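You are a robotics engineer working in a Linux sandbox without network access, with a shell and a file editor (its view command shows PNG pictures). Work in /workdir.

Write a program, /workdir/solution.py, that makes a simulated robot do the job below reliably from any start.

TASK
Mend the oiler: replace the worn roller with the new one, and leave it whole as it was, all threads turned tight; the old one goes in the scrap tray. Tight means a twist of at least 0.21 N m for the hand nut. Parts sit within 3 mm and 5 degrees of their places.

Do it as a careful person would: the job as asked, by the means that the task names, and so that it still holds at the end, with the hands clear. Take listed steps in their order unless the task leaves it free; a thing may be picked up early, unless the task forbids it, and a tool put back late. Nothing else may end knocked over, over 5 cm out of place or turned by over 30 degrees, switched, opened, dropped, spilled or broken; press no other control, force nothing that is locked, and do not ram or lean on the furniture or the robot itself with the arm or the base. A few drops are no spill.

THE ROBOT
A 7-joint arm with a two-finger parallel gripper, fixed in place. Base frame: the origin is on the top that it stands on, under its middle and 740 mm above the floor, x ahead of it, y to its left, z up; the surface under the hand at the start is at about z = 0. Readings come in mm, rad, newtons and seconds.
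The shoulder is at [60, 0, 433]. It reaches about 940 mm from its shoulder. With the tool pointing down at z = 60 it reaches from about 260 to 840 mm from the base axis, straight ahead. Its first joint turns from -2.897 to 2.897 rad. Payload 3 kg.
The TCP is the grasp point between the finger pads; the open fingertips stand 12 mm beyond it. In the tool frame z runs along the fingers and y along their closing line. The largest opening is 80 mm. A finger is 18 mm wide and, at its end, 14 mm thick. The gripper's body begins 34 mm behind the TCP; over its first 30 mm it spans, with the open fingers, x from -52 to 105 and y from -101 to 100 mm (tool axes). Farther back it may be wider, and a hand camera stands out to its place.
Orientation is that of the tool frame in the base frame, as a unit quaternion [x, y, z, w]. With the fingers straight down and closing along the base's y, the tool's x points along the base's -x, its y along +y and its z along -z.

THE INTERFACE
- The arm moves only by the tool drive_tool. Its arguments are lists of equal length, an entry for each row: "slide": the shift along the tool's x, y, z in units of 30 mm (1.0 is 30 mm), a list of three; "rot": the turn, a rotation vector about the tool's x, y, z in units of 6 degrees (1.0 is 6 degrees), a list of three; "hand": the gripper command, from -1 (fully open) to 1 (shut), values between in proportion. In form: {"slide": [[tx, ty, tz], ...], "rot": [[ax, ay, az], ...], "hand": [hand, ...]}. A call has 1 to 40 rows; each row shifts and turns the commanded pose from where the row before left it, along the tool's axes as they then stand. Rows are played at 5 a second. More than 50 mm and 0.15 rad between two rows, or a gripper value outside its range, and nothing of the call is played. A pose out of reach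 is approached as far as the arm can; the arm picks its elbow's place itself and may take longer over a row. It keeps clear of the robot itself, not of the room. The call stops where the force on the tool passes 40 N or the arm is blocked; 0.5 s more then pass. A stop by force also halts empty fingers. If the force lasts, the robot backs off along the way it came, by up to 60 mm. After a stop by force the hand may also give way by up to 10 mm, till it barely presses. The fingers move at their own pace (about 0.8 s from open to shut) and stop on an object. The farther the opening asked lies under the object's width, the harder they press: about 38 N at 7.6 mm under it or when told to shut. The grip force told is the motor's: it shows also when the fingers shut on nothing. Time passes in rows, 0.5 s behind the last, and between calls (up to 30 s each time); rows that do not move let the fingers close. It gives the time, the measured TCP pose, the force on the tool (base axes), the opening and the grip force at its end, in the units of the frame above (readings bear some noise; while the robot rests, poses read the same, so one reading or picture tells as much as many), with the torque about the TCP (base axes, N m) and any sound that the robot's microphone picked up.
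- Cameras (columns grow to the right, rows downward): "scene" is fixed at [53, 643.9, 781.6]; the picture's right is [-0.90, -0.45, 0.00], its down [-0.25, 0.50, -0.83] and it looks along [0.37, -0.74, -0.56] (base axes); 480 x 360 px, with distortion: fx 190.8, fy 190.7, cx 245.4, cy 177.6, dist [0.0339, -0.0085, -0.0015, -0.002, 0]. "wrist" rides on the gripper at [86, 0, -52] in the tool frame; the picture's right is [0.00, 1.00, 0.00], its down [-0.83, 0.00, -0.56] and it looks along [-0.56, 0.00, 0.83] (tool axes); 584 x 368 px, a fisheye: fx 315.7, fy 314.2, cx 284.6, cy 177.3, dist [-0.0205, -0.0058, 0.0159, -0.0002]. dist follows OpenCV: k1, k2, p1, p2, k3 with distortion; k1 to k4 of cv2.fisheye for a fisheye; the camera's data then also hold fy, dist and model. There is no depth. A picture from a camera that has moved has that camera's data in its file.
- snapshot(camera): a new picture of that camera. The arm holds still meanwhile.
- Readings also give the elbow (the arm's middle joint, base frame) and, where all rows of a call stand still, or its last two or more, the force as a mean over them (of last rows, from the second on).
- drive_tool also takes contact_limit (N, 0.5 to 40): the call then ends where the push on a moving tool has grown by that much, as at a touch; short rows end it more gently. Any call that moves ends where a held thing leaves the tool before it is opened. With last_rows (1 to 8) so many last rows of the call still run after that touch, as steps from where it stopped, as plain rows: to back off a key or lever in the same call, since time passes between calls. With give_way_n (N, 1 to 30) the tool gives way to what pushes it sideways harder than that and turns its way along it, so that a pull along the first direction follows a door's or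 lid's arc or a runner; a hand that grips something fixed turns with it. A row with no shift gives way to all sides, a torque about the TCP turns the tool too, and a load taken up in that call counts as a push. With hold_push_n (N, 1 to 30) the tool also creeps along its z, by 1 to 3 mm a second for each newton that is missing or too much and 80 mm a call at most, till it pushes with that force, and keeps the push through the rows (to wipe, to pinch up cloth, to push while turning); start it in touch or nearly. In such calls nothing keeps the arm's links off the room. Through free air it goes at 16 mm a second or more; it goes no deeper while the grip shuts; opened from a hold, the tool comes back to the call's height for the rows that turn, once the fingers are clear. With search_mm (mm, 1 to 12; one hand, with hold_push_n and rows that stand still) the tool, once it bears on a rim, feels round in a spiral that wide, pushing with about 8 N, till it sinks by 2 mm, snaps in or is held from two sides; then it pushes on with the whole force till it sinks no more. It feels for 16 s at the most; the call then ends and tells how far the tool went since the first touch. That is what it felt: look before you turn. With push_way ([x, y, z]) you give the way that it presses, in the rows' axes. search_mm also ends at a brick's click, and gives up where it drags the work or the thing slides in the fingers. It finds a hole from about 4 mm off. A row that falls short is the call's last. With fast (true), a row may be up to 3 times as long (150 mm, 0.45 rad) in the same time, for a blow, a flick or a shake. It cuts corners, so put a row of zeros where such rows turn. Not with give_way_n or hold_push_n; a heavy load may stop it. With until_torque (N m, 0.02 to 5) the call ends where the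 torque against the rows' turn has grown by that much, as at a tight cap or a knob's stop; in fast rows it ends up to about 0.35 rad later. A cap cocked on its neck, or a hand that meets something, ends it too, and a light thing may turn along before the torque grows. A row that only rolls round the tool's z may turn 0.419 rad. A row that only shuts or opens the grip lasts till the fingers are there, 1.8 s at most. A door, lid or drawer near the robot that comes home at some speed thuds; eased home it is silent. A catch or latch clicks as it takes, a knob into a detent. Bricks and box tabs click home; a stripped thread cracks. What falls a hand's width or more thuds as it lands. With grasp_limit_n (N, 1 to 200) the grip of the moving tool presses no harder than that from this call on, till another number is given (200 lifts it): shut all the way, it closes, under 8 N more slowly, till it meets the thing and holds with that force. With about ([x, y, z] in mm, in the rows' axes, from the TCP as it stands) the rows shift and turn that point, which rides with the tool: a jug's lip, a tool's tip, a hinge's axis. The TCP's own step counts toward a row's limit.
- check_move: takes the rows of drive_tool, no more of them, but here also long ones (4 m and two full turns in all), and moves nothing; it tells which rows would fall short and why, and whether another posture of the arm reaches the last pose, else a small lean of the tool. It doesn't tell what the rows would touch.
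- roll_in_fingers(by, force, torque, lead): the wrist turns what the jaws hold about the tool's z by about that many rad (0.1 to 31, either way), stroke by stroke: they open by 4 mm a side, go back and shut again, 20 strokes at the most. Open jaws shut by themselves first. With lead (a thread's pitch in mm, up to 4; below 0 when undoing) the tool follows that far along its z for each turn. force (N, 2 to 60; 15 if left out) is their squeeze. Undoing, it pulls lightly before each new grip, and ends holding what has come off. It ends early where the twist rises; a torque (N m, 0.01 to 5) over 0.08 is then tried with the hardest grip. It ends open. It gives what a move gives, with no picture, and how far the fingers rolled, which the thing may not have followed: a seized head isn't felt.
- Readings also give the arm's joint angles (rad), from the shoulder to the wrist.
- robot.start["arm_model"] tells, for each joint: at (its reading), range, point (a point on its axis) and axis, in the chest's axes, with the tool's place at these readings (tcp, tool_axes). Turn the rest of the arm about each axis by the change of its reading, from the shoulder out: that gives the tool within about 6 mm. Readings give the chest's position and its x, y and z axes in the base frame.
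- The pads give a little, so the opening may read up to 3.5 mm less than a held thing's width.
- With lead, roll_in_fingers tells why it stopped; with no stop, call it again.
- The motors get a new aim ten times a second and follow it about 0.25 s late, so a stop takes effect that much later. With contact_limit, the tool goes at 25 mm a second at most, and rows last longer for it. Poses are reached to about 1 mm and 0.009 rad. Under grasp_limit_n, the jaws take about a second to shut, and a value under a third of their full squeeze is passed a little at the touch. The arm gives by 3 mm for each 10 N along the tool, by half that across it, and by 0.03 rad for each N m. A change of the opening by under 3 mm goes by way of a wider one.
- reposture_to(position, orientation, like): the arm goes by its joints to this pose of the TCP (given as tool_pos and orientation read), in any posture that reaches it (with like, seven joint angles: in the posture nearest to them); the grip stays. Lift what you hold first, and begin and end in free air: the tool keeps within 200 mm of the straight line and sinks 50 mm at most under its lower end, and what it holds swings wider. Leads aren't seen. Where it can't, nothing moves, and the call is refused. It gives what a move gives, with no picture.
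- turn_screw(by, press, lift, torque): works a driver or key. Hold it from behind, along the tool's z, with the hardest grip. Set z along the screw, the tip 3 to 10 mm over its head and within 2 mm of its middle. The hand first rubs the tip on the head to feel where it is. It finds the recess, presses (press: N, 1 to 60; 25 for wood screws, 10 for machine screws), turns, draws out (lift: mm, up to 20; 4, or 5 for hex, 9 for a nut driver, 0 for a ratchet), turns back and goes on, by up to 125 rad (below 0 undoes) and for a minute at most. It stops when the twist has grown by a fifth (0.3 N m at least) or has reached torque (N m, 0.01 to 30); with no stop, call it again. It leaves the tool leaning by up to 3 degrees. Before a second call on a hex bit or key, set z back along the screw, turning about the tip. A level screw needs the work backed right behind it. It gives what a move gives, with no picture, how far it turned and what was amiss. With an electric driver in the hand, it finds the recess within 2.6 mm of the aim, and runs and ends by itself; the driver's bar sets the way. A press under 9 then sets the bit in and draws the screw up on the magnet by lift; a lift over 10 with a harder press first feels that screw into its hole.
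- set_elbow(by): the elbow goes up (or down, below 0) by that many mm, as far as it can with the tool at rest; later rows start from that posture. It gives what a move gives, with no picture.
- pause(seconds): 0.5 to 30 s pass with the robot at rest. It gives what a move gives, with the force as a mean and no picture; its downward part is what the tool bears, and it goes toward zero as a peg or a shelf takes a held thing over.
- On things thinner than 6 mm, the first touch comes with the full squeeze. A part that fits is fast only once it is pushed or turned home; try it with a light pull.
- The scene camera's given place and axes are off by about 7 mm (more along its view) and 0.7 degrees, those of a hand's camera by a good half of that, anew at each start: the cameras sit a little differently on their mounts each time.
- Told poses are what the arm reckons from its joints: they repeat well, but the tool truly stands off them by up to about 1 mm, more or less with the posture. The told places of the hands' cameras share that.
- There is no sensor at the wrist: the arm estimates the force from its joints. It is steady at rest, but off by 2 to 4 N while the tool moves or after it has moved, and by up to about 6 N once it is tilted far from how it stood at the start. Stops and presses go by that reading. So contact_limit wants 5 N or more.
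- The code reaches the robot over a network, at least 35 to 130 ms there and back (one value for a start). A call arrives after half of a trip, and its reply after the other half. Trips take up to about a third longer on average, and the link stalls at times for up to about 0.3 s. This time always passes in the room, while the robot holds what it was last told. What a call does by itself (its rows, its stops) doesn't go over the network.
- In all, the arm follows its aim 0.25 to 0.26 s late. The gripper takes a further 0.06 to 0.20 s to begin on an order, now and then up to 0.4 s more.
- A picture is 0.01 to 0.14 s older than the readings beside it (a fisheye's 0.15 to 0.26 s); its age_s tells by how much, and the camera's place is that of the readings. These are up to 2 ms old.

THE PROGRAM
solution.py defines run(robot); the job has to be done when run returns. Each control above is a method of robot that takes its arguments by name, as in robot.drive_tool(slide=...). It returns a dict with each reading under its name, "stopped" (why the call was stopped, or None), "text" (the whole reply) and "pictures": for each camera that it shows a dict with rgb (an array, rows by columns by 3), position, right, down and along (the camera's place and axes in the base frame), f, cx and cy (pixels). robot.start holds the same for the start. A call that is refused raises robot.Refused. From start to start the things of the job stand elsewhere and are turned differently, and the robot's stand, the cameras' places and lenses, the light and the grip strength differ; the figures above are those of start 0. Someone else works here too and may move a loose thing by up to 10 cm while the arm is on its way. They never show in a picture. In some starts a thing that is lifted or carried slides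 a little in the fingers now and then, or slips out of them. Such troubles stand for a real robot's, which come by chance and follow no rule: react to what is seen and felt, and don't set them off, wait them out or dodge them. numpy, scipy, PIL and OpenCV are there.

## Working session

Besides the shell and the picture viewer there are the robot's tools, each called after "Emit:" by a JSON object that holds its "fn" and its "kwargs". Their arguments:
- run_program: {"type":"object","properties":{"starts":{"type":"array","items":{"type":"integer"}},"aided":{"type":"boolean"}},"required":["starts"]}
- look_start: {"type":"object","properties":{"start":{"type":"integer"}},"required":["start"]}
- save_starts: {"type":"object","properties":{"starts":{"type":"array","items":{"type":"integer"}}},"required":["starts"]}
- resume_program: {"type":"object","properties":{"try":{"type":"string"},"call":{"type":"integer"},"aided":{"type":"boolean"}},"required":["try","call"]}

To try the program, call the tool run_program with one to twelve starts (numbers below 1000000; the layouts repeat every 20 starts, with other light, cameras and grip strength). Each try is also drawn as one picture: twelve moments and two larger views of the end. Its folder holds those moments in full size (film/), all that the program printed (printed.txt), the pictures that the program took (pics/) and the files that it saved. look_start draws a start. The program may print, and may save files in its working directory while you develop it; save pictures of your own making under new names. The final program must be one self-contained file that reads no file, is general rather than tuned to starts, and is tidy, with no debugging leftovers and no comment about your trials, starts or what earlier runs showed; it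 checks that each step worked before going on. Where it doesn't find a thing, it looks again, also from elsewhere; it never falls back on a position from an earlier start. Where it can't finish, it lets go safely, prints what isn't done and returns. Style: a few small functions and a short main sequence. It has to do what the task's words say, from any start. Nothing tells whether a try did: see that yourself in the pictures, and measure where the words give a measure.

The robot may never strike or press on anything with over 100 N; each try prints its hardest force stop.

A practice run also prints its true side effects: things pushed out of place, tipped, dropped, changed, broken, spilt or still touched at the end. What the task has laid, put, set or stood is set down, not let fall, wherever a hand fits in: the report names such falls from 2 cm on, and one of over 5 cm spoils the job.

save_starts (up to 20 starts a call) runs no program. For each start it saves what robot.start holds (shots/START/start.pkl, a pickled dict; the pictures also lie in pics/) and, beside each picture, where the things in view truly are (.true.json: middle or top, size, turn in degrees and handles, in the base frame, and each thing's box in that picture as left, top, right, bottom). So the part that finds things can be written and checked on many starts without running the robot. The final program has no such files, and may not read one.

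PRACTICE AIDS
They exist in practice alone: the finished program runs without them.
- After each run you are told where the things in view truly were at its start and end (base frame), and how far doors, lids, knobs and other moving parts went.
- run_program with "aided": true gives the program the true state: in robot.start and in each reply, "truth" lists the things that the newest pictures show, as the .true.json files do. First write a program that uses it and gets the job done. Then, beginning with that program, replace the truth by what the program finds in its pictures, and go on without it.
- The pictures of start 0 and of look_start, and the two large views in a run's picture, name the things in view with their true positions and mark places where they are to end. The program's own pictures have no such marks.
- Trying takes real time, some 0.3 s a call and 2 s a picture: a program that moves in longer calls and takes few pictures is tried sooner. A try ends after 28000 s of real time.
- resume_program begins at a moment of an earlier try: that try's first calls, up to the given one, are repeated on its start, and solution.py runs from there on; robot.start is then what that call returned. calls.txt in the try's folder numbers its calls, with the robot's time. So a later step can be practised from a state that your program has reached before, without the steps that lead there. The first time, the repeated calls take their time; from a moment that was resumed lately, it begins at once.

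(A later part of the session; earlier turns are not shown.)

```bash
cd /workdir; cat src/e_job.py; cat dev/debug.py
```

```text
# ---------------------------------------------------------------- where things can go

def seat_for(site, name, in_hand):
    """A part's seat, turned so that the arm reaches it; None if the hand would not fit in."""
    kind = KINDS[name]
    frame = apply(in_hand @ inv(kind.seat), cloud(FRAME[1:], 3))
    if (abs(in_hand[1, 2]) > 0.14 or in_hand[2, 2] > -0.7 or within(PALM + fingers(kind.width + 20), frame)
            or within(CAMERA, apply(inv(CAMERA_SEAT), frame))):
        return None
    seats = (site.seat(name) @ pose(yaw=turn) for turn in kind.turns)
    return next((seat for seat in seats if site.arm.can_reach(seat @ inv(in_hand))), None)


def lowered(name, in_hand):
    """The hand's pose, seen from a place on the bench, that puts a thing there as upright as the bench allows."""
    kind, grip = KINDS[name], inv(in_hand)
    heading, roll, lean = Rotation.from_matrix(grip[:3, :3] * [-1, 1, -1]).as_euler("ZXY", degrees=True)
    pivot, hand = pose(x=grip[0, 3] if kind.shape is ROLLER else 0), hand_cloud(kind.width + 8, 60)
    hand[:, 2] = np.minimum(hand[:, 2], 8)
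    for share in np.linspace(1, 0, 100):
        tool = hand_pose(heading=heading, lean=share * lean, roll=share * roll)
        tool = pivot @ pose(*-(tool @ in_hand @ pivot)[:3, 3]) @ tool
        if apply(tool, hand)[:, 2].min() > -rest(name) - 3:
            break
    return tool


def place_in_tray(site, name, in_hand):
    """A place in the scrap tray that the arm reaches, as near its middle as may be; or None."""
    if abs(in_hand[1, 2]) > 0.3:
        return None
    places = (site.loose["scrap tray"] @ pose(x, y, 4 + rest(name), turn)
              for x, y in [(0, 0), (10, 0), (-10, 0), *product((16, -16), (9, -9))] for turn in (0, 180))
    return next((place for place in places if site.can_reach(place @ lowered(name, in_hand))), None)


def drawbacks(site, places, grip, tumbled):
    """How unhandy places are: far from the oiler, hard to reach, near an edge, or hemmed in."""
    def lack(amount, wanted):
        return np.maximum(0, wanted - amount)

    spots, wrists = places[:, :2, 3], (places @ grip @ pose(z=-WRIST_BEHIND))[:, :2, 3]
    cost = norm(spots - site.oiler[:2, 3], axis=1) + 3 * lack(100, abs(norm(spots, axis=1) - 520))
    cost += 1.5 * lack(site.distance_to(site.relief == LEVELS[0], spots), 260)
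    cost += 6 * lack(site.distance_to(site.heights(5) > 0, spots), 160 if tumbled else 75)
    cost += 6 * lack(norm(wrists - site.oiler[:2, 3], axis=1), 320 if tumbled else 0)
    return cost + sum(2 * lack(norm(spots - place[:2, 3], axis=1), 200 if name == "new roller" else 110)
                      for name, place in site.loose.items())


def place_on_bench(site, name, in_hand):
    """The handiest free place with room to take the thing up again; or None."""
    kind, grip, hand = KINDS[name], lowered(name, in_hand), hand_cloud(KINDS[name].width + 20, 25)
    points = np.vstack([cloud(kind.shape, 12) + [0, 0, 2], apply(grip, hand), apply(kind.grips[0], hand)])
    grid = np.array(list(product(range(-400, 401, 20), range(-400, 401, 20), [rest(name)], (0, 180))))
    places = np.array([site.oiler @ pose(*numbers) for numbers in grid])
    cost = drawbacks(site, places, grip, tumbled=tilt(grip @ in_hand) > 5 or tilt(grip) < 148) + grid[:, 3] / 2
    free = (site.headroom(places, points, 20) > 0) & (norm(places[:, :2, 3], axis=1) > 380)
    return next((place for place in places[free][np.argsort(cost[free])[:80]] if site.can_reach(place @ grip)), None)


# ---------------------------------------------------------------- taking and putting down

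def opening_for(name, tool):
    """How wide to open around a thing; a hand that leans sideways has less room over the bench."""
    return KINDS[name].width + 20 - 25 * abs(tool[2, 1])


def grips_with_room(site, name, margin):
    """The thing's pose and the hand's for each grip that has room; for a tumbled thing, the most righting first."""
    kind, place = KINDS[name], site.loose[name]
    options = [(T, raised(footing(T), rest(name)) @ grip)
               for grip, T in product(kind.grips, [place @ pose(yaw=turn) for turn in kind.turns])]
    hand = np.vstack([site.hand_points(kind.width + 20), cloud(fingers(kind.width), 8)])
    room = site.headroom([[goal, withdrawn(goal, 70)] for _, goal in options], hand, margin, without=name).min(1)
    options = [option for option, spare in zip(options, room) if spare > 0]
    if tilt(place) > 15:
        options.sort(key=lambda option: tilt(lowered(name, in_hand := inv(option[1]) @ option[0]) @ in_hand) // 4)
    return options


def choose_grip(site, name, destination, margin):
    """A thing's pose and the hand's on it, if possible such that it can go on to its destination; or None."""
    kind = KINDS[name]
    if name in site.seated:
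        places = (site.seat(name) @ pose(yaw=turn) for turn in kind.turns)
        return next(((T, T @ kind.grips[0]) for T in places if site.arm.can_reach(T @ kind.grips[0])), None)
    options = grips_with_room(site, name, margin)
    upright = options[:40] if tilt(site.loose[name]) < 15 else []
    suited = ((T, tool) for T, tool in upright if destination(site, name, inv(tool) @ T) is not None)
    return next((option for option in chain(suited, options) if site.can_reach(option[1])), None)


def find_grip(site, name, destination):
    """Choose a grip. Where there seems to be no room, map the place better, and allow that the map overstates."""
    choice = choose_grip(site, name, destination, 5)
    if choice is None and name in site.loose:
        point = site.loose[name][:3, 3]
        site.carve([site.look_at(point, 400, [turn], (-5, 10, LEAN)) for turn in range(170, -110, -45)])
        site.search(name)
        choice = next(filter(None, (choose_grip(site, name, destination, margin) for margin in (5, -5, -15))), None)
    if choice is None:
        raise Mishap("the hand cannot get at it")
    return choice


def displacement(site, name, place):
    """Check in a fresh picture that a loose thing still lies there; return the small move that corrects its place."""
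    found, support = locate_lying(site.look(), name, place)
    if support < 0.55 or norm(step_between(footing(place), footing(found))) > 14:
        raise Mishap(f"the {name} is not where it was")
    return footing(found) @ inv(footing(place))


def release(site, height):
    arm = site.arm
    arm.grip(opening_for(site.held, arm.aim))
    site.held = None
    if not arm.feel(withdrawn(arm.aim, height), 15):
        raise Mishap("the hand did not come clear")


def lift(site, name, in_hand, height):
    """Shut the fingers on a thing, lift it, and see how it lies in them."""
    arm, start = site.arm, site.arm.aim
    arm.grip(0)
    if not -4 < arm.gap - KINDS[name].width < 2:
        raise Mishap("the fingers did not close on it alone")
    site.held, site.in_hand = name, in_hand
    if not arm.feel(height, 20) and site.holds():
        arm.feel(start, 10)
        release(site, height)
        raise Mishap("it did not come free")
    site.loose.pop(name, None)
    site.seated = [other for other in site.seated if other != name]
    site.look()


def take(site, name, destination):
    arm, entry = site.arm, KINDS[name].entry
    place, goal = find_grip(site, name, destination)
    hover = entry + 15 if name in site.seated else 70
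    site.travel(withdrawn(goal, hover))
    arm.grip(opening_for(name, goal))
    if name in site.loose:
        place, goal = displacement(site, name, place) @ np.array([place, goal])
    arm.go(withdrawn(goal, hover - 5))
    if not arm.feel(goal, 10):
        site.barred.append(goal)
        raise Mishap("the hand met something on its way down")
    lift(site, name, inv(arm.tool) @ place, entry + 6 if name in site.seated else 45)


def set_down(site, place):
    """Lower the held thing from above a place until it rests there, and let go."""
    arm, name = site.arm, site.held
    goal = place @ lowered(name, site.in_hand)
    arm.go(raised(goal, arm.aim[2, 3] - goal[2, 3] - 5), step=15)
    arm.feel(raised(goal, -1.5), 8)
    if not site.holds():
        raise Mishap("it slipped out of the fingers")
    if arm.tool[2, 3] > goal[2, 3] + 10:
        site.barred.append(goal)
        raise Mishap("something lies in the way")
    site.loose[name] = place
    release(site, 30)


def park(site):
    place = place_on_bench(site, site.held, site.in_hand)
    if place is None:
        raise Mishap("there is no free place on the bench")
    site.travel(raised(place @ lowered(site.held, site.in_hand), 55))
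    site.look()
    set_down(site, place)


def fetch(site, name, destination):
    """Get a thing into the hand in a way that suits its destination, and return that place."""
    for _ in range(7):
        if not site.held:
            take(site, name, destination)
        place = destination(site, name, site.in_hand) if site.gauged else None
        if place is not None:
            return place
        park(site)
        site.search(name)
    raise Mishap("no grip was found that suits")


# ---------------------------------------------------------------- fitting parts

TRIAL_SHIFTS = [(0, 0), (0, 0), (0.9, 0), (-0.9, 0), (0, 0.9), (0, -0.9)]
PITCH, THREAD, TIGHT = 1.25, 7.5, 0.44


def height_over(site, seat):
    """How high the held part still is over its seat, at its highest end."""
    points = cloud(KINDS[site.held].shape, 50)
    return (apply(inv(seat) @ site.arm.tool @ site.in_hand, points) - points)[:, 2].max()


def line_up(site, seat):
    """Bring the held part over its seat, and judge both from the same picture."""
    site.travel(raised(seat @ inv(site.in_hand), KINDS[site.held].entry + 14))
    oiler, support = locate(site.look(), site.assembly(), site.oiler, (0.7, 0.7, 0.4, 0.05, 0.05, 0.15))
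    if not site.gauged or seat_for(site, site.held, site.in_hand) is None:
        raise Mishap("it no longer lies right in the fingers")
    step = step_between(site.oiler, oiler) * [1, 1, 0, 0, 0, 1]
    return site.oiler @ nudge(step) @ inv(site.oiler) @ seat if support > 0.5 and norm(step) < 2.5 else seat


def hang_in(site, rim):
    """Dip one end of a roller into its slot, feel along for the end wall, and lower the other end."""
    arm, corner = site.arm, pose(-69.7, 0, -21)
    rim, grip = rim @ corner, inv(site.in_hand @ corner)
    arm.go(rim @ pose(2.5, 0, 6, pitch=-4.5) @ grip, step=5)
    if arm.feel(-11, 8, step=2):
        arm.feel(rim @ pose(-4, 0, -5, pitch=-4.5) @ grip, 5, step=0.5)
        wall = step_between(rim, arm.tool @ inv(grip))[0]
        if arm.feel(rim @ pose(wall + 0.4, 0, -5) @ grip, 10, step=2):
            arm.feel(-6, 10, step=2)


def slip_on(site, tip):
    """Lower the bar or a nut over the studs; a nut that bears on the tip is felt round till it sinks."""
    arm, is_nut = site.arm, KINDS[site.held].shape is NUT
    arm.go(raised(tip, 5) @ inv(site.in_hand), step=5)
    arm.feel(-12 if is_nut else -13, 8, step=2)
    if is_nut and height_over(site, tip) > -3:
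        arm.play([arm.aim] * 2, hold_push_n=8, search_mm=3.5, push_way=(-arm.tool[2, :3]).tolist())


def enter(site, seat):
    """Start the held part into its slots or over its studs."""
    kind = KINDS[site.held]
    for shift in TRIAL_SHIFTS:
        start = hang_in if kind.shape is ROLLER else slip_on
        start(site, line_up(site, seat) @ pose(*shift, kind.entry))
        in_hand = site.in_hand
        site.look()
        height, site.in_hand = height_over(site, seat), in_hand
        if site.gauged and height < kind.entry - (2.5 if kind.shape is NUT else 3.5):
            return
        if not site.arm.feel(22, 25):
            break
    raise Mishap("it would not go in")


def off_seat(site, name):
    """Look at a part in the oiler from the side; return its shift and turn from its seat, or None if not there."""
    kind, point = KINDS[name], site.seat(name)[:3, 3]
    side = bearing(facing(site.oiler, (90, -90))[:, 0]) - bearing(point - SHOULDER)
    view, others = site.look_at(point, 190, (side, side + 180), (-10, 5, LEAN)), site.assembly(without=name)
    seat = locate(view, others, site.oiler, (0.7, 0.7, 0.7, 0.05, 0.05, 0.15))[0] @ kind.seat
    spread = (0.4, 0.4, 4, 1, 1, 0.01) if kind.shape is NUT else (1, 1, 4, 1, 1.5, 1)
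    found, support = locate(view, kind.shape, seat, spread, shifted(others, -kind.seat[:3, 3]))
    return step_between(seat, found) if support > 0.5 else None


def is_seated(site, name):
    error = off_seat(site, name)
    return error is not None and norm(error[:3]) < 3.5 and norm(error[3:]) < 4


def fit(site, name):
    """Put a roller or the bar in its seat."""
    if name not in site.seated:
        seat = fetch(site, name, seat_for)
        enter(site, seat)
        bottom = (seat @ inv(site.in_hand))[2, 3]
        site.arm.feel(bottom - 2 - site.arm.aim[2, 3], 10)
        if site.arm.tool[2, 3] > bottom + 6 or not site.holds():
            raise Mishap("it stuck on the way down")
        site.seated.append(name)
        release(site, KINDS[name].entry + 10)
    if not is_seated(site, name):
        take(site, name, seat_for)
        raise Mishap("it did not sit right")


# ---------------------------------------------------------------- the nuts

def straddle(site, name):
    """Put the open fingers round a nut on its stud, with the wrist in the middle of its range."""
    arm, kind = site.arm, KINDS[name]
    centre = raised(site.seat(name), site.slack[name])[:3, 3]
    goal = pose(*centre, bearing(centre - SHOULDER) + 45) @ kind.grips[0]
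    site.travel(raised(goal, 30))
    arm.grip(kind.width + 12)
    arm.go(raised(goal, 22))
    if not arm.feel(goal, 10):
        raise Mishap("the hand met something on its way down")


def stroke(site, name, way, squeeze):
    """Wind the wrist back with open fingers, grip a nut and turn it: on if way is 1, off if it is -1."""
    arm, width = site.arm, KINDS[name].width
    arm.grip(width + 12)
    arm.spin(arm.roll_left(-way))
    arm.grip(width - squeeze)
    if abs(arm.gap - width) > 4:
        raise Mishap("the fingers did not close on it")
    angle = min(arm.roll_left(way), (site.slack[name] - 0.3) * 360 / PITCH) if way > 0 else arm.roll_left(way)
    arm.spin(angle, PITCH if way > 0 or site.slack[name] < THREAD else 0)
    site.slack[name] = min(site.slack[name] - angle * PITCH / 360, THREAD + 0.5)


def unscrew(site, name):
    arm = site.arm
    straddle(site, name)
    for _ in range(16):
        stroke(site, name, -1, 20)
        if site.slack[name] > THREAD + 0.1:
            start = arm.aim
            if arm.feel(4, 8, step=1):
                return lift(site, name, inv(KINDS[name].grips[0]), 18)
            arm.go(start)
    raise Mishap("it did not come off its stud")


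def tighten(site, name):
    """Turn a nut until the wrist feels it come tight."""
    arm, site.slack[name] = site.arm, 0.5
    for _ in range(6):
        straddle(site, name)
        arm.note(arm.robot.roll_in_fingers(by=8, force=25, lead=PITCH, torque=TIGHT))
        arm.aim, arm.opening = arm.tool, arm.gap
        is_tight = "rose to the torque" in (arm.reply["stopped"] or "")
        arm.feel(30, 15)
        if is_tight:
            return
    raise Mishap("it did not come tight")


def screw_on(site, name):
    if name not in site.seated:
        enter(site, fetch(site, name, seat_for))
        site.seated.append(name)
        site.slack[name] = THREAD
        release(site, 20)
    straddle(site, name)
    while site.slack[name] > 0.5:
        stroke(site, name, 1, 4)
    site.arm.grip(KINDS[name].width + 12)
    site.arm.feel(30, 15)
    tighten(site, name)
    if not is_seated(site, name):
        raise Mishap("it did not run down its stud")


# ---------------------------------------------------------------- the job

def lay_aside(site, name):
    if name in site.seated:
        unscrew(site, name) if KINDS[name].shape is NUT else take(site, name, place_on_bench)
    if site.held:
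        park(site)


def scrap(site, name):
    if name in site.loose and within([box(190, 120, (0, 40))], apply(inv(site.loose["scrap tray"]) @ site.loose[name],
                                                                    np.zeros((1, 3)))):
        return
    place = fetch(site, name, place_in_tray)
    site.travel(raised(place @ lowered(name, site.in_hand), 70))
    move = displacement(site, "scrap tray", site.loose["scrap tray"])
    site.loose["scrap tray"] = move @ site.loose["scrap tray"]
    set_down(site, move @ place)


def get_clear(site):
    arm = site.arm
    if not site.holds():
        arm.grip(arm.gap + 15)
    arm.feel(max(10, 175 - arm.tool[2, 3]), 25)


def recover(site, name):
    """Get clear, and find out afresh where things are."""
    if site.held and not site.holds():
        site.held, site.loose[name] = None, raised(footing(site.arm.tool @ site.in_hand), rest(name))
    get_clear(site)
    if name == "worn roller":
        site.search("scrap tray")
    if site.held:
        return
    by_oiler = name in site.seated or norm((site.loose[name] - site.seat(name))[:2, 3]) < 25
    error = off_seat(site, name) if by_oiler else None
    site.seated = [other for other in site.seated if other != name]
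    if error is not None:
        site.loose.pop(name, None)
        site.seated.append(name)
        site.slack[name] = np.clip(error[2] - 1, 0, THREAD)
    else:
        site.search(name)


def persist(site, step, name):
    for _ in range(8):
        try:
            if not site.held:
                site.arm.unwind()
            return step(site, name)
        except Mishap as trouble:
            print(f"The {name}: {trouble}.")
            recover(site, name)
    raise Mishap(f"the {name} could not be dealt with")


def give_up(site):
    """Put down what the hand holds, and leave the hand up in the air."""
    with suppress(Mishap):
        if site.holds():
            park(site)
    if site.holds():
        site.arm.feel(15 - site.arm.aim[2, 3], 8)
    site.held = None
    get_clear(site)


JOB = [(lay_aside, "first nut"), (lay_aside, "second nut"), (lay_aside, "oil bar"), (lay_aside, "pressure roller"),
       (scrap, "worn roller"), (fit, "new roller"), (fit, "pressure roller"), (fit, "oil bar"),
       (screw_on, "second nut"), (screw_on, "first nut")]


def run(robot):
    site, to_do = Site(robot), list(JOB)
    try:
        survey(site)
        while to_do:
            persist(site, *to_do[0])
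            to_do.pop(0)
        print("The oiler is mended.")
    except Mishap as trouble:
        give_up(site)
        print(f"Stopped: {trouble}. Not done:", ", ".join(f"{step.__name__} {name}" for step, name in to_do))


# ======== practice wrapper
import pickle as _pk, time as _tm, builtins as _bi, traceback as _tb
np.set_printoptions(suppress=True,precision=2,linewidth=250)
_S={'n':0,'t0':_tm.time(),'truth':None,'calls':0,'log':open('log.txt','w')}
def _l(*a): _bi.print(*a,file=_S['log']); _S['log'].flush()
def print(*a): _bi.print(*a); _l('PRINT',*a)
class _Spy:
    def __init__(s,r): s._r=r; s.start=r.start; s.Refused=r.Refused; s.last=r.start
    def __getattr__(s,k):
        f=getattr(s._r,k)
        def g(**kw):
            r=f(**kw); _S['calls']+=1
            if k=='snapshot':
                _S['truth']=r.get('truth'); p=dict(r['pictures'][kw['camera']]); p['truth']=r.get('truth'); p['gap']=s.last['finger_gap']
                p['T']=pose(*s.last['tool_pos']); p['T'][:3,:3]=Rotation.from_quat(s.last['orientation']).as_matrix()
                st=_S.get('site')
                if st: p['state']={a:getattr(st,a,None) for a in('correction','oiler','seated','loose','held','in_hand','slack')}
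                p['rgb']=cv2.imencode('.webp',p['rgb'],[cv2.IMWRITE_WEBP_QUALITY,101])[1]
                _pk.dump(p,open(f"v{_S['n']:03d}.pkl",'wb')); _l(f"       PIC {_S['n']}"); _S['n']+=1
            elif k=='check_move':
                if 'would fall short' in r['text']: _l('       check:',r['text'][:110])
            else:
                s.last=r; o={a:b for a,b in kw.items() if a not in('slide','rot','hand')}
                _l(f"{r['clock']:6.1f} #{_S['calls']} {k[:5]} n{len(kw.get('hand',[]))}",*o.values(),r['tool_pos'],'F',r['wrist_force'],'Tz',r['torque'][2],'gap',r['finger_gap'],r['finger_force'],(r['stopped'] or '')[:90],('OUT' if 'out of reach' in r['text'] else ''),'q37',r['joint angles'][2],r['joint angles'][6],[l[:150] for l in r['text'].split('\n') if 'sound' in l or 'heard' in l or 'rolled' in l or 'first touch' in l] or '')
            return r
        return g
def _p(T): return None if T is None else np.r_[T[:3,3],Rotation.from_matrix(T[:3,:3]).as_euler('ZYX',degrees=True)]
def _truth(name):
    name={'first nut':'hand nut','second nut':'hand nut'}.get(name,name)
    return [(t.get('centre'),t.get('yaw'),t.get('tilt')) for t in _S['truth'] or [] if t['name']==name]
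_locate=locate
def locate(view,shape,guess,spread,*a):
    T,q=_locate(view,shape,guess,spread,*a); nm={id(ROLLER):'ROLLER',id(BAR):'BAR',id(NUT):'NUT',id(TRAY):'TRAY'}.get(id(shape),'oiler')
    _S.setdefault('fits',[]).append((_S['n']-1,nm,guess,T,q,spread)); _pk.dump(_S['fits'],open('fits.pkl','wb'))
    if not _S.get('quiet'): _l('       locate',nm,_p(T),'moved',step_between(guess,T),'q',round(q,2))
    return T,q
_init=Site.__init__
def _i(s,r): _init(s,r); _S['site']=s
Site.__init__=_i
_gauge=Site.gauge
def _g(site,view):
    _gauge(site,view); _l('       INHAND',site.held,step_between(inv(KINDS[site.held].grips[0]),site.in_hand),'oil',_p(inv(site.oiler)@site.arm.tool@site.in_hand),'truth',_truth(site.held) or '')
Site.gauge=_g
def _wrap(fn):
    f=globals().get(fn)
    if f is None: return
    def g(site,*a,**k):
        _l('==',fn,[x for x in a if isinstance(x,str)],f"real {_tm.time()-_S['t0']:.0f}")
        try: r=f(site,*a,**k)
        except Mishap as e: _l('!! MISHAP in',fn,':',e); raise
        if fn=='calibrate': _l('   FIX',step_between(np.eye(4),site.correction),'OILER',_p(site.oiler))
        if fn=='survey': _l('   LOOSE',{n:_p(T) for n,T in site.loose.items()}); _pk.dump((site.relief,site.oiler[:2,3]-CELL*CELLS/2,site.heights(5)),open('relief.pkl','wb'))
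        if fn in('is_seated','off_seat'): _l('   SEATED',r)
        return r
    g.__name__=fn; globals()[fn]=g
for _f in 'find_oiler calibrate survey take park enter line_up hang_in slip_on unscrew is_seated off_seat tighten straddle recover persist'.split(): _wrap(_f)
_ho=height_over
def height_over(site,seat):
    h=_ho(site,seat); _l('   HEIGHT',round(h,1),'part',_p(inv(seat)@site.arm.tool@site.in_hand)); return h
_ti=tighten
def tighten(site,name):
    _ti(site,name)
    if not VERIFY: return
    arm=site.arm
    def yaw():
        site.look(); s=site.seat(name)[:2,3]
        return [(t[0][2],t[1]) for t in _truth(name) if norm(t[0][:2]-s)<10]
    y0=yaw(); straddle(site,name); arm.grip(0); arm.play([arm.aim]*3); t0=arm.reply['torque'][2]
    arm.spin(60); arm.play([arm.aim]*3); t1=arm.reply['torque'][2]; arm.grip(40); arm.play([arm.aim]*3); t2=arm.reply['torque'][2]; arm.feel(30,15)
    _l('   VERIFY',y0,yaw(),t0,t1,t2)
_fp=find_posture
def find_posture(view,name,ground):
    _S['quiet']=1; T,q=_fp(view,name,ground); _S['quiet']=0
    _l('   POSTURE',name,_p(T),round(q,2),'truth',_truth(name)); return T,q
VERIFY=True
_run=run
def run(robot):
    try: _run(_Spy(robot))
    except Exception: _l(_tb.format_exc()); raise
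    _bi.print('END real',round(_tm.time()-_S['t0']),'cpu',round(_tm.process_time()))
```

```bash
cd /workdir; cat dev/ctx.sh dev/blk.sh dev/ed.py dev/fits.py; ls runs | tail -30; ls runs/021_start28 | head -20; grep -n "PRINT\|MISHAP" runs/021_start28/log.txt | head -40
```

```text
#!/bin/sh
# ctx.sh run pattern occurrence before after width
grep -v "check:" /workdir/runs/$1/log.txt | sed 's/stopped in row \([0-9]*\): the force on the tool changed by.*q37/CONTACT@\1 q37/; s/  */ /g; s/; the commanded.*q37/ q37/' > /tmp/l.txt
n=$(grep -n -F "$2" /tmp/l.txt | sed -n "${3:-1}p" | cut -d: -f1); sed -n "$((n-${4:-10})),$((n+${5:-10}))p" /tmp/l.txt | cut -c1-${6:-200}
#!/bin/sh
# blk.sh run pattern occurrence lines width
awk -v n="$2" -v k="${3:-1}" -v m="${4:-40}" 'index($0,n)>0{c++} c>=k&&p<m{print;p++}' /workdir/runs/$1/log.txt | grep -v "check:\|PIC" | sed 's/stopped in row \([0-9]*\): the force on the tool changed by.*q37/CONTACT@\1 q37/; s/  */ /g; s/q37 [^ ]* [^ ]*//' | cut -c1-${5:-190}
def sub(f,a,b):
    f='/workdir/src/'+{'a':'a_base','b':'b_view','c':'c_arm','d':'d_site','e':'e_job'}[f]+'.py' if len(f)==1 else f
    s=open(f).read(); assert s.count(a)==1,(f,a,s.count(a)); open(f,'w').write(s.replace(a,b))
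def between(f,a,b,new):
    f='/workdir/src/'+{'a':'a_base','b':'b_view','c':'c_arm','d':'d_site','e':'e_job'}[f]+'.py' if len(f)==1 else f
    s=open(f).read(); assert s.count(a)==1,(f,a,s.count(a)); i=s.index(a); j=s.index(b,i+1) if b else len(s); open(f,'w').write(s[:i]+new+s[j:])
# fits.py run scale cols pic pic ...   (draws the fits made in those pictures)
from v import *
SH={'ROLLER':ROLLER,'BAR':BAR,'NUT':NUT,'TRAY':TRAY}
def getview(run,n):
    p=L(f'/workdir/runs/{run}/v{n:03d}.pkl'); v=View(p,p['gap'],p['T']); v.mount(p['state']['correction']); v.state=p['state']; return v
def asm(v): return sum((shifted(KINDS[n].shape,KINDS[n].seat[:3,3]) for n in v.state['seated']),FRAME)
if __name__=='__main__':
    sc,cols=float(sys.argv[1]),int(sys.argv[2]); ims=[]
    for a in sys.argv[3:]:
        run,ns=a.split(':'); F=L(f'/workdir/runs/{run}/fits.pkl')
        for n in map(int,ns.split(',')):
            v=getview(run,n); it={f[1]:f for f in F if f[0]==n}
            ims.append(draw(v,[(SH.get(k) or asm(v),f[3]) for k,f in it.items()],sc,f'{run}:{n} '+' '.join(f'{f[4]:.2f}' for f in it.values())))
    cv2.imwrite('/workdir/pics/a.png',stack(ims,cols))
015_start8
015_start9
016_start0
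016_start10
016_start11
016_start12
016_start15
016_start16
016_start17
016_start18
016_start19
016_start2
016_start6
016_start7
017_start0
018_start7
019_start7
020_start7
021_start20
021_start21
021_start23
021_start24
021_start25
021_start27
021_start28
021_start29
021_start30
021_start33
021_start37
021_start38
calls.txt
film
film.png
fits.pkl
log.txt
pics
printed.txt
relief.pkl
solution.py
v000.pkl
v001.pkl
v002.pkl
v003.pkl
v004.pkl
v005.pkl
v006.pkl
v007.pkl
v008.pkl
v009.pkl
v010.pkl
505:!! MISHAP in tighten : it did not come tight
506:PRINT The second nut: it did not come tight.
645:!! MISHAP in straddle : the arm was stopped on its way
646:PRINT The first nut: the arm was stopped on its way.
666:!! MISHAP in straddle : the arm was stopped on its way
667:PRINT The first nut: the arm was stopped on its way.
687:!! MISHAP in straddle : the arm was stopped on its way
688:PRINT The first nut: the arm was stopped on its way.
708:!! MISHAP in straddle : the arm was stopped on its way
709:PRINT The first nut: the arm was stopped on its way.
728:PRINT The first nut: the arm was stopped on its way.
747:PRINT The first nut: the arm was stopped on its way.
766:PRINT The first nut: the arm was stopped on its way.
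785:PRINT The first nut: the arm was stopped on its way.
803:!! MISHAP in persist : the first nut could not be dealt with
806:PRINT Stopped: the first nut could not be dealt with. Not done: screw_on first nut
```

```bash
cd /workdir; sed -n 455,530p runs/021_start28/log.txt | grep -v "check:" | sed 's/  */ /g' | cut -c1-260
```

```text
 658.0 #360 drive n11 [630.3, 244.6, 131.0] F [-0.2, 0.6, 0.1] Tz 0.05 gap 27.0 24.8 q37 -0.579 0.986 
 659.5 #361 drive n1 [630.3, 244.6, 131.0] F [-0.2, -0.2, 0.5] Tz 0.08 gap 39.0 0.0 q37 -0.579 0.984 
 662.4 #362 drive n11 [630.2, 245.1, 130.7] F [-1.1, -0.3, 0.4] Tz -0.01 gap 39.0 0.1 q37 0.185 -2.56 
 663.6 #363 drive n1 [630.3, 244.6, 130.5] F [-0.6, 0.1, -0.3] Tz -0.03 gap 27.3 25.0 q37 0.185 -2.559 
 665.9 #364 drive n8 [630.1, 245.0, 130.2] F [-0.6, 0.1, -0.2] Tz 0.01 gap 27.3 24.9 q37 -0.382 -0.136 
 667.0 #365 drive n1 [630.1, 245.0, 130.2] F [-1.1, 0.6, 0.7] Tz 0.06 gap 39.3 0.0 q37 -0.38 -0.138 
 669.4 #366 drive n9 15 [630.1, 244.9, 160.0] F [-1.5, -0.3, -0.3] Tz 0.01 gap 39.3 0.0 q37 -0.407 -0.117 
== tighten ['second nut'] real 960
== straddle ['second nut'] real 960
 672.1 #367 drive n10 [630.6, 244.8, 160.4] F [-1.4, 0.0, -0.1] Tz -0.03 gap 39.3 0.0 q37 -0.216 -0.922 
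 672.9 #368 drive n1 [630.6, 244.9, 160.4] F [-1.0, -0.1, -0.1] Tz -0.03 gap 39.3 0.0 q37 -0.216 -0.922 
 673.9 #369 drive n2 [630.2, 245.3, 152.3] F [-1.1, -0.6, 0.7] Tz -0.07 gap 39.3 0.0 q37 -0.227 -0.953 
 676.2 #370 drive n8 10 [630.5, 244.9, 130.2] F [-0.7, -0.7, 0.3] Tz 0.02 gap 39.3 0.1 q37 -0.211 -0.958 
 730.3 #371 roll_ n0 8 25 1.25 0.44 [630.9, 243.0, 129.9] F [-0.7, -1.1, -0.8] Tz -0.05 gap 43.2 0.1 q37 -0.401 1.677 ['fingers rolled: 7.994']
 732.8 #372 drive n9 15 [630.7, 242.8, 159.9] F [-1.5, -1.0, -0.7] Tz -0.06 gap 43.2 0.1 q37 -0.433 1.696 
== straddle ['second nut'] real 1025
 738.0 #373 drive n23 [630.9, 245.5, 160.2] F [-1.0, -0.5, -0.3] Tz 0.05 gap 43.2 0.1 q37 0.112 -0.7 
 739.4 #374 drive n1 [630.8, 245.5, 160.1] F [-0.5, -0.5, -0.2] Tz 0.05 gap 39.0 0.1 q37 0.112 -0.698 
 740.4 #375 drive n2 [630.6, 244.9, 152.3] F [-1.4, 1.1, -0.7] Tz 0.07 gap 39.0 0.1 q37 0.11 -0.698 
 742.6 #376 drive n8 10 [630.8, 245.2, 130.0] F [-0.1, -0.4, 0.1] Tz 0.06 gap 39.0 0.0 q37 0.103 -0.691 
 797.5 #377 roll_ n0 8 25 1.25 0.44 [630.3, 244.5, 129.9] F [-1.9, -0.6, -0.1] Tz 0.09 gap 42.4 0.0 q37 0.452 -1.888 ['fingers rolled: 7.994']
 800.0 #378 drive n9 15 [630.6, 244.2, 160.1] F [-1.1, -0.4, -0.4] Tz -0.01 gap 42.4 0.0 q37 0.489 -1.909 
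== straddle ['second nut'] real 1109
 803.4 #379 drive n14 [630.6, 244.6, 160.8] F [-1.3, 0.2, 0.3] Tz -0.08 gap 42.4 0.1 q37 0.222 -0.632 
 804.8 #380 drive n1 [630.6, 244.5, 160.6] F [-1.0, -0.3, -0.2] Tz -0.06 gap 39.3 0.0 q37 0.222 -0.632 
 805.8 #381 drive n2 [630.5, 245.4, 152.6] F [-0.8, -0.9, 0.9] Tz 0.02 gap 39.3 0.0 q37 0.216 -0.628 
 808.0 #382 drive n8 10 [630.9, 245.4, 130.8] F [-0.6, -0.5, 0.4] Tz 0.03 gap 39.3 0.1 q37 0.204 -0.62 
 840.4 #383 roll_ n0 8 25 1.25 0.44 [629.0, 245.6, 132.0] F [-1.0, -0.2, 0.8] Tz 0.03 gap 42.1 0.1 q37 -0.101 0.838 ['fingers rolled: 7.994']
 842.8 #384 drive n9 15 [628.7, 245.2, 161.9] F [-1.5, 0.0, -0.4] Tz -0.05 gap 42.1 0.1 q37 -0.11 0.843 
== straddle ['second nut'] real 1158
 846.7 #385 drive n16 [629.8, 245.1, 160.8] F [-1.6, 0.5, 0.0] Tz -0.07 gap 42.1 0.0 q37 0.216 -0.632 
 848.0 #386 drive n1 [629.9, 245.2, 160.4] F [-1.0, 0.1, 0.9] Tz -0.06 gap 39.3 0.0 q37 0.216 -0.632 
 849.0 #387 drive n2 [630.4, 245.0, 152.4] F [-1.3, 0.2, 0.4] Tz -0.07 gap 39.3 0.1 q37 0.213 -0.63 
 851.3 #388 drive n8 10 [630.6, 244.5, 130.5] F [-0.7, 0.0, 1.2] Tz -0.01 gap 39.3 0.1 q37 0.201 -0.623 
 883.6 #389 roll_ n0 8 25 1.25 0.44 [629.4, 244.3, 131.5] F [-1.3, 0.0, -0.5] Tz 0.03 gap 42.4 0.2 q37 -0.101 0.84 ['fingers rolled: 7.994']
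 886.1 #390 drive n9 15 [629.1, 244.7, 160.6] F [-1.6, -0.4, -0.5] Tz 0.03 gap 42.4 0.0 q37 -0.11 0.845 
== straddle ['second nut'] real 1208
 889.9 #391 drive n16 [631.2, 245.4, 161.1] F [-1.9, -0.1, 0.2] Tz 0.06 gap 42.4 0.1 q37 0.215 -0.632 
 891.3 #392 drive n1 [631.2, 245.2, 159.9] F [-1.4, -0.2, -0.1] Tz 0.07 gap 39.3 0.1 q37 0.213 -0.63 
 892.3 #393 drive n2 [630.1, 245.7, 152.5] F [-0.9, -1.3, 0.5] Tz 0.04 gap 39.3 0.0 q37 0.209 -0.627 
 894.5 #394 drive n8 10 [630.6, 245.1, 130.5] F [0.0, 0.0, 0.8] Tz 0.18 gap 39.3 0.0 q37 0.197 -0.62 
 926.2 #395 roll_ n0 8 25 1.25 0.44 [631.3, 244.2, 132.3] F [-1.6, 0.3, 0.2] Tz 0.0 gap 42.1 0.0 q37 -0.108 0.84 ['fingers rolled: 7.994']
 928.6 #396 drive n9 15 [631.0, 244.2, 163.1] F [-1.4, -0.2, -1.4] Tz -0.11 gap 42.1 0.0 q37 -0.119 0.845 
== straddle ['second nut'] real 1255
 932.5 #397 drive n16 [630.4, 245.0, 160.4] F [-0.7, -0.4, 0.4] Tz 0.07 gap 42.1 0.1 q37 0.22 -0.639 
 933.9 #398 drive n1 [630.7, 245.0, 160.3] F [-1.3, -0.2, 0.7] Tz 0.05 gap 39.3 0.0 q37 0.22 -0.639 
 934.9 #399 drive n2 [630.2, 245.6, 152.4] F [-2.5, 0.3, 0.3] Tz 0.08 gap 39.3 0.0 q37 0.215 -0.635 
 937.1 #400 drive n8 10 [630.4, 244.9, 131.0] F [-0.6, 0.4, 0.2] Tz 0.06 gap 39.3 0.1 q37 0.202 -0.628 
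 969.0 #401 roll_ n0 8 25 1.25 0.44 [629.9, 244.8, 132.2] F [-2.1, -0.9, 0.1] Tz -0.03 gap 42.1 0.0 q37 -0.105 0.836 ['fingers rolled: 7.994']
 971.5 #402 drive n9 15 [629.5, 245.0, 162.6] F [-1.1, 0.0, 0.8] Tz -0.15 gap 42.1 0.1 q37 -0.113 0.843 
!! MISHAP in tighten : it did not come tight
PRINT The second nut: it did not come tight.
== recover ['second nut'] real 1302
 972.5 #403 drive n1 [629.5, 245.0, 162.5] F [-1.1, -0.1, 1.2] Tz -0.15 gap 57.2 0.1 q37 -0.113 0.843 
 974.3 #404 drive n6 25 [629.8, 245.2, 175.1] F [-1.3, 0.3, 0.2] Tz -0.07 gap 57.2 0.0 q37 -0.117 0.845 
== off_seat ['second nut'] real 1304
 979.3 #406 drive n21 [623.2, 201.7, 223.3] F [-0.4, -1.1, 1.1] Tz -0.09 gap 57.2 0.0 q37 0.389 -1.29 
 PIC 50
 locate oiler [550.3 245.1 -0.85 0.11 -0.05 -0.01] moved [-0.38 0.31 -0.65 -0. 0. -0.08] q 0.71
 locate NUT [630.3 245.38 123.79 0.11 0.05 0.73] moved [0.1 0.11 0.07 0.74 0.1 0. ] q 0.72
 SEATED [0.1 0.11 0.07 0.74 0.1 0. ]
== straddle ['second nut'] real 1311
 982.4 #408 drive n8 [630.6, 245.3, 159.9] F [0.0, -1.4, -0.2] Tz 0.09 gap 57.2 0.0 q37 0.175 -0.663 
 983.6 #409 drive n1 [630.6, 245.2, 159.9] F [-0.4, -1.0, -0.2] Tz 0.05 gap 39.3 0.0 q37 0.175 -0.663 
 984.6 #410 drive n2 [630.7, 245.2, 152.2] F [-1.3, -0.2, 0.6] Tz 0.08 gap 39.3 0.2 q37 0.171 -0.661 
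 986.9 #411 drive n8 10 [630.3, 245.4, 129.7] F [-1.2, -0.8, 0.2] Tz 0.06 gap 39.3 0.0 q37 0.161 -0.653 
 987.7 #412 drive n1 [630.4, 245.3, 129.9] F [-1.3, -1.6, 0.4] Tz 0.04 gap 39.3 0.1 q37 0.161 -0.653 
 990.1 #413 drive n9 15 [630.8, 245.7, 160.3] F [-0.8, -0.3, 0.2] Tz -0.05 gap 39.3 0.1 q37 0.176 -0.661 
== tighten ['second nut'] real 1320
== straddle ['second nut'] real 1320
 991.7 #414 drive n4 [630.9, 245.7, 160.2] F [-1.6, -0.8, -0.6] Tz -0.06 gap 39.3 0.0 q37 0.176 -0.661 
 992.5 #415 drive n1 [630.9, 245.7, 160.2] F [-2.2, -0.7, -0.5] Tz -0.06 gap 39.3 0.1 q37 0.176 -0.661 
 993.6 #416 drive n2 [630.4, 244.2, 152.7] F [-1.3, -0.9, -0.3] Tz 0.01 gap 39.3 0.0 q37 0.173 -0.661 
 995.8 #417 drive n8 10 [629.9, 244.5, 130.5] F [-1.5, -0.9, 0.1] Tz -0.07 gap 39.3 0.0 q37 0.162 -0.653 
1028.1 #418 roll_ n0 8 25 1.25 0.44 [630.4, 244.9, 131.7] F [-0.1, -0.1, -0.5] Tz 0.07 gap 42.4 0.0 q37 -0.119 0.819 ['fingers rolled: 7.994']
1030.5 #419 drive n9 15 [630.7, 245.0, 162.4] F [-0.7, -1.0, 0.4] Tz 0.01 gap 42.4 0.0 q37 -0.129 0.827 
```

```bash
cd /workdir; sed -n 600,690p runs/021_start28/log.txt | sed 's/  */ /g' | cut -c1-260; cat runs/021_start28/printed.txt | tail -20
```

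```text
1134.4 #469 drive n1 [470.1, 244.8, 136.0] F [-1.5, 0.9, 0.9] Tz 0.07 gap 38.7 0.1 q37 0.024 0.913 
1137.2 #470 drive n11 [470.1, 244.8, 136.4] F [-1.9, -0.6, 0.7] Tz 0.09 gap 38.7 0.1 q37 0.733 -2.51 
1138.2 #471 drive n1 [470.1, 244.6, 136.2] F [-1.9, -0.9, -0.3] Tz 0.1 gap 27.0 24.9 q37 0.731 -2.506 
1141.1 #472 drive n11 [470.5, 244.7, 135.5] F [-1.5, 0.3, 0.5] Tz 0.09 gap 27.0 24.4 q37 0.017 0.925 
1142.1 #473 drive n1 [470.6, 244.7, 135.5] F [-1.2, 0.2, 0.7] Tz 0.13 gap 39.0 0.1 q37 0.017 0.923 
1144.9 #474 drive n11 [470.3, 244.8, 135.4] F [-0.6, 0.0, -0.5] Tz 0.1 gap 39.0 0.1 q37 0.745 -2.487 
1146.0 #475 drive n1 [470.3, 244.9, 135.3] F [-0.9, 0.1, 0.3] Tz 0.11 gap 27.3 24.9 q37 0.745 -2.484 
1148.8 #476 drive n11 [470.2, 245.0, 134.6] F [-1.3, -0.2, -0.7] Tz -0.03 gap 27.3 24.9 q37 0.028 0.941 
1150.4 #477 drive n1 [470.2, 245.0, 134.5] F [-1.5, -1.7, 0.8] Tz 0.0 gap 39.3 0.0 q37 0.026 0.939 
1153.2 #478 drive n11 [470.5, 244.6, 134.7] F [-0.8, -0.9, 0.1] Tz 0.04 gap 39.3 0.0 q37 0.74 -2.517 
1154.2 #479 drive n1 [470.1, 244.9, 134.6] F [-1.1, 0.5, 1.7] Tz 0.04 gap 27.3 24.3 q37 0.74 -2.512 
1157.1 #480 drive n11 [470.5, 244.9, 133.9] F [-0.6, -0.5, 0.0] Tz 0.09 gap 27.0 24.3 q37 0.024 0.923 
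1158.1 #481 drive n1 [470.5, 244.9, 133.8] F [-0.9, 0.8, -0.3] Tz 0.1 gap 39.0 0.1 q37 0.024 0.925 
1161.0 #482 drive n11 [470.1, 245.2, 133.9] F [-1.7, -0.1, -0.4] Tz 0.08 gap 39.0 0.1 q37 0.747 -2.487 
1162.0 #483 drive n1 [470.2, 244.9, 133.8] F [-0.9, 0.4, -0.1] Tz 0.09 gap 26.8 20.5 q37 0.745 -2.484 
1164.8 #484 drive n11 [470.5, 244.9, 133.0] F [-0.8, 1.2, -0.7] Tz 0.14 gap 26.8 19.7 q37 0.035 0.93 
1166.3 #485 drive n1 [470.6, 244.9, 133.0] F [-0.2, -0.1, 1.1] Tz 0.11 gap 38.7 0.0 q37 0.03 0.935 
1169.2 #486 drive n11 [470.3, 245.1, 133.4] F [-0.7, -0.8, -0.2] Tz 0.14 gap 38.7 0.1 q37 0.752 -2.496 
1170.2 #487 drive n1 [470.3, 244.9, 133.2] F [-1.3, -0.3, 1.0] Tz 0.14 gap 26.8 20.9 q37 0.756 -2.503 
1173.1 #488 drive n11 [470.5, 244.8, 132.3] F [-2.2, 0.5, 0.3] Tz 0.19 gap 26.8 19.7 q37 0.038 0.935 
1174.1 #489 drive n1 [470.6, 244.8, 132.3] F [-1.1, -0.7, -0.9] Tz 0.23 gap 38.7 0.2 q37 0.04 0.934 
1176.9 #490 drive n11 [470.9, 244.9, 132.4] F [-0.6, -2.4, -0.8] Tz 0.08 gap 38.7 0.1 q37 0.744 -2.517 
1178.2 #491 drive n1 [470.7, 245.0, 132.3] F [0.2, 2.9, -1.5] Tz 0.09 gap 27.3 24.5 q37 0.742 -2.505 
1181.0 #492 drive n11 [469.8, 245.1, 131.4] F [-1.7, 0.3, 0.7] Tz 0.01 gap 27.0 24.7 q37 0.045 0.948 
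1182.2 #493 drive n1 [469.9, 245.0, 131.4] F [0.6, 0.1, 0.7] Tz -0.01 gap 39.0 0.0 q37 0.045 0.946 
1185.1 #494 drive n11 [470.5, 245.1, 131.3] F [0.2, -0.1, 0.4] Tz 0.08 gap 39.0 0.0 q37 0.745 -2.52 
1186.1 #495 drive n1 [470.3, 245.0, 131.0] F [-0.7, -0.6, 0.1] Tz 0.13 gap 27.3 24.4 q37 0.744 -2.51 
1188.9 #496 drive n11 [470.2, 244.7, 130.2] F [-1.3, 0.1, 0.2] Tz 0.15 gap 27.3 24.5 q37 0.056 0.949 
1190.0 #497 drive n1 [470.2, 244.7, 130.1] F [-1.4, -0.5, -0.2] Tz 0.13 gap 39.3 0.2 q37 0.056 0.948 
1192.8 #498 drive n11 [470.5, 244.7, 130.5] F [-0.6, -0.9, 0.6] Tz 0.1 gap 39.3 0.0 q37 0.75 -2.517 
1194.0 #499 drive n1 [470.4, 244.8, 130.5] F [-1.5, 0.3, 0.8] Tz 0.13 gap 27.0 24.6 q37 0.749 -2.512 
1196.6 #500 drive n9 [470.2, 244.7, 129.8] F [-1.6, -1.4, -0.1] Tz 0.09 gap 27.0 24.2 q37 0.171 0.372 
1198.1 #501 drive n1 [470.2, 244.7, 129.7] F [-0.7, -0.8, 0.2] Tz 0.05 gap 39.0 0.1 q37 0.169 0.375 
1200.7 #502 drive n10 15 [470.4, 244.8, 159.5] F [-0.2, 1.0, -0.5] Tz 0.14 gap 39.0 0.0 q37 0.213 0.342 
== tighten ['first nut'] real 1589
== straddle ['first nut'] real 1589
1203.4 #503 drive n10 [470.6, 244.0, 160.4] F [-1.7, -0.9, 0.2] Tz 0.04 gap 39.0 0.0 q37 0.384 -0.496 
1204.2 #504 drive n1 [470.6, 244.1, 160.4] F [-1.4, -0.3, 0.1] Tz 0.03 gap 39.0 0.1 q37 0.384 -0.496 
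1205.2 #505 drive n2 [469.8, 245.0, 152.3] F [-1.1, 0.5, -0.9] Tz 0.04 gap 39.0 0.0 q37 0.365 -0.476 
1207.5 #506 drive n8 10 [469.8, 244.6, 129.9] F [-0.2, -1.0, 1.0] Tz 0.06 gap 39.0 0.1 q37 0.337 -0.415 
1226.1 #507 roll_ n0 8 25 1.25 0.44 [470.1, 244.2, 129.6] F [-1.2, -0.3, 0.2] Tz 0.0 gap 42.4 0.1 the twist at the wrist rose to the torque asked for q37 -0.387 1.988 ['fingers rolled: 2.932']
1228.8 #508 drive n10 15 [469.9, 244.5, 159.5] F [-1.0, -0.4, 0.8] Tz -0.05 gap 42.4 0.0 q37 -0.599 1.953 
 PIC 58
== straddle ['first nut'] real 1632
1231.8 #510 drive n26 [471.0, 243.6, 160.6] F [-1.1, -0.2, 0.3] Tz 0.0 gap 42.4 0.1 OUT q37 -1.319 2.073 
!! MISHAP in straddle : the arm was stopped on its way
PRINT The first nut: the arm was stopped on its way.
== recover ['first nut'] real 1635
1233.8 #511 drive n1 [470.0, 244.1, 160.5] F [0.3, -1.1, 0.4] Tz 0.03 gap 57.5 0.0 q37 -1.318 2.075 
1235.6 #512 drive n6 25 [470.1, 244.6, 175.2] F [-0.8, 0.2, 1.0] Tz -0.07 gap 57.5 0.0 q37 -1.403 2.077 
== off_seat ['first nut'] real 1638
 check: would fall short: row 1, 2, 3, 4, 5, 6, 7 (row 1: joint 7 at its end (1 is at the shoulder); short by 11.0 mm 
 check: would fall short: row 1, 2, 3, 4, 5, 6, 7 (row 1: joint 7 at its end (1 is at the shoulder); short by 10.0 mm 
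 check: would fall short: row 1, 2, 3, 4, 5, 6, 7, 8 (row 1: joint 7 at its end (1 is at the shoulder); short by 9.0 m
 check: would fall short: row 1, 2, 3, 4, 5, 6, 7 (row 1: joint 7 at its end (1 is at the shoulder); short by 26.0 mm 
 check: would fall short: row 1, 2, 3, 4, 5, 6, 7 (row 1: joint 7 at its end (1 is at the shoulder); short by 26.0 mm 
 check: would fall short: row 1, 2, 3, 4, 5, 6, 7, 8 (row 1: joint 7 at its end (1 is at the shoulder); short by 22.0 
 check: would fall short: row 1, 2, 3, 4, 5, 6, 7 (row 1: joint 7 at its end (1 is at the shoulder); short by 45.0 mm 
 check: would fall short: row 1, 2, 3, 4, 5, 6, 7 (row 1: joint 7 at its end (1 is at the shoulder); short by 43.0 mm 
 check: would fall short: row 1, 2, 3, 4, 5, 6, 7, 8 (row 1: joint 7 at its end (1 is at the shoulder); short by 36.0 
 PIC 59
 locate oiler [550.26 244.88 -0.3 0.22 -0.04 -0. ] moved [-0.42 0.09 -0.1 0. 0. 0.04] q 0.72
 locate NUT [469.98 244.9 123.96 0.23 0.26 -0.15] moved [-0.18 0.32 -0.18 -0.15 0.3 0. ] q 0.85
 SEATED [-0.18 0.32 -0.18 -0.15 0.3 0. ]
== straddle ['first nut'] real 1646
1239.0 #523 drive n22 [470.8, 244.3, 174.9] F [-1.3, -0.5, 0.2] Tz 0.02 gap 57.5 0.1 OUT q37 -1.403 2.077 
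!! MISHAP in straddle : the arm was stopped on its way
PRINT The first nut: the arm was stopped on its way.
== recover ['first nut'] real 1648
1240.1 #524 drive n1 [470.8, 244.3, 174.9] F [-1.4, -0.7, 0.2] Tz 0.04 gap 72.3 0.1 q37 -1.403 2.077 
1241.7 #525 drive n5 25 [471.2, 244.2, 185.3] F [-1.0, -0.8, -0.1] Tz 0.11 gap 72.3 0.0 q37 -1.435 2.079 
== off_seat ['first nut'] real 1650
 check: would fall short: row 1, 2, 3, 4, 5, 6, 7 (row 1: joint 7 at its end (1 is at the shoulder); short by 10.0 mm 
 check: would fall short: row 1, 2, 3, 4, 5, 6, 7 (row 1: joint 7 at its end (1 is at the shoulder); short by 8.0 mm a
 check: would fall short: row 1, 2, 3, 4, 5, 6, 7, 8 (row 1: joint 7 at its end (1 is at the shoulder); short by 8.0 m
 check: would fall short: row 1, 2, 3, 4, 5, 6, 7 (row 1: joint 7 at its end (1 is at the shoulder); short by 27.0 mm 
 check: would fall short: row 1, 2, 3, 4, 5, 6, 7 (row 1: joint 7 at its end (1 is at the shoulder); short by 25.0 mm 
 check: would fall short: row 1, 2, 3, 4, 5, 6, 7, 8 (row 1: joint 7 at its end (1 is at the shoulder); short by 21.0 
 check: would fall short: row 1, 2, 3, 4, 5, 6, 7 (row 1: joint 7 at its end (1 is at the shoulder); short by 44.0 mm 
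 check: would fall short: row 1, 2, 3, 4, 5, 6, 7 (row 1: joint 7 at its end (1 is at the shoulder); short by 42.0 mm 
 check: would fall short: row 1, 2, 3, 4, 5, 6, 7, 8 (row 1: joint 7 at its end (1 is at the shoulder); short by 35.0 
 PIC 60
 locate oiler [550.43 244.72 -0.04 0.19 -0.05 -0. ] moved [-0.25 -0.07 0.15 0. -0. 0. ] q 0.66
 locate NUT [469.94 244.67 123.98 0.2 -0.7 -1.14] moved [-0.37 0.22 -0.41 -1.14 -0.65 0.01] q 0.82
 SEATED [-0.37 0.22 -0.41 -1.14 -0.65 0.01]
== straddle ['first nut'] real 1657
1245.1 #536 drive n22 [470.9, 243.7, 184.8] F [-1.0, -0.6, 0.4] Tz 0.09 gap 72.3 0.0 OUT q37 -1.438 2.077 
!! MISHAP in straddle : the arm was stopped on its way
PRINT The first nut: the arm was stopped on its way.
== recover ['first nut'] real 1660
1246.2 #537 drive n1 [470.9, 243.8, 184.8] F [-1.5, -1.4, 1.0] Tz 0.07 gap 80.1 0.1 q37 -1.438 2.068 
The second nut: it did not come tight.
The first nut: the arm was stopped on its way.
The first nut: the arm was stopped on its way.
The first nut: the arm was stopped on its way.
The first nut: the arm was stopped on its way.
The first nut: the arm was stopped on its way.
The first nut: the arm was stopped on its way.
The first nut: the arm was stopped on its way.
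The first nut: the arm was stopped on its way.
Stopped: the first nut could not be dealt with. Not done: screw_on first nut
END real 1724 cpu 55
```

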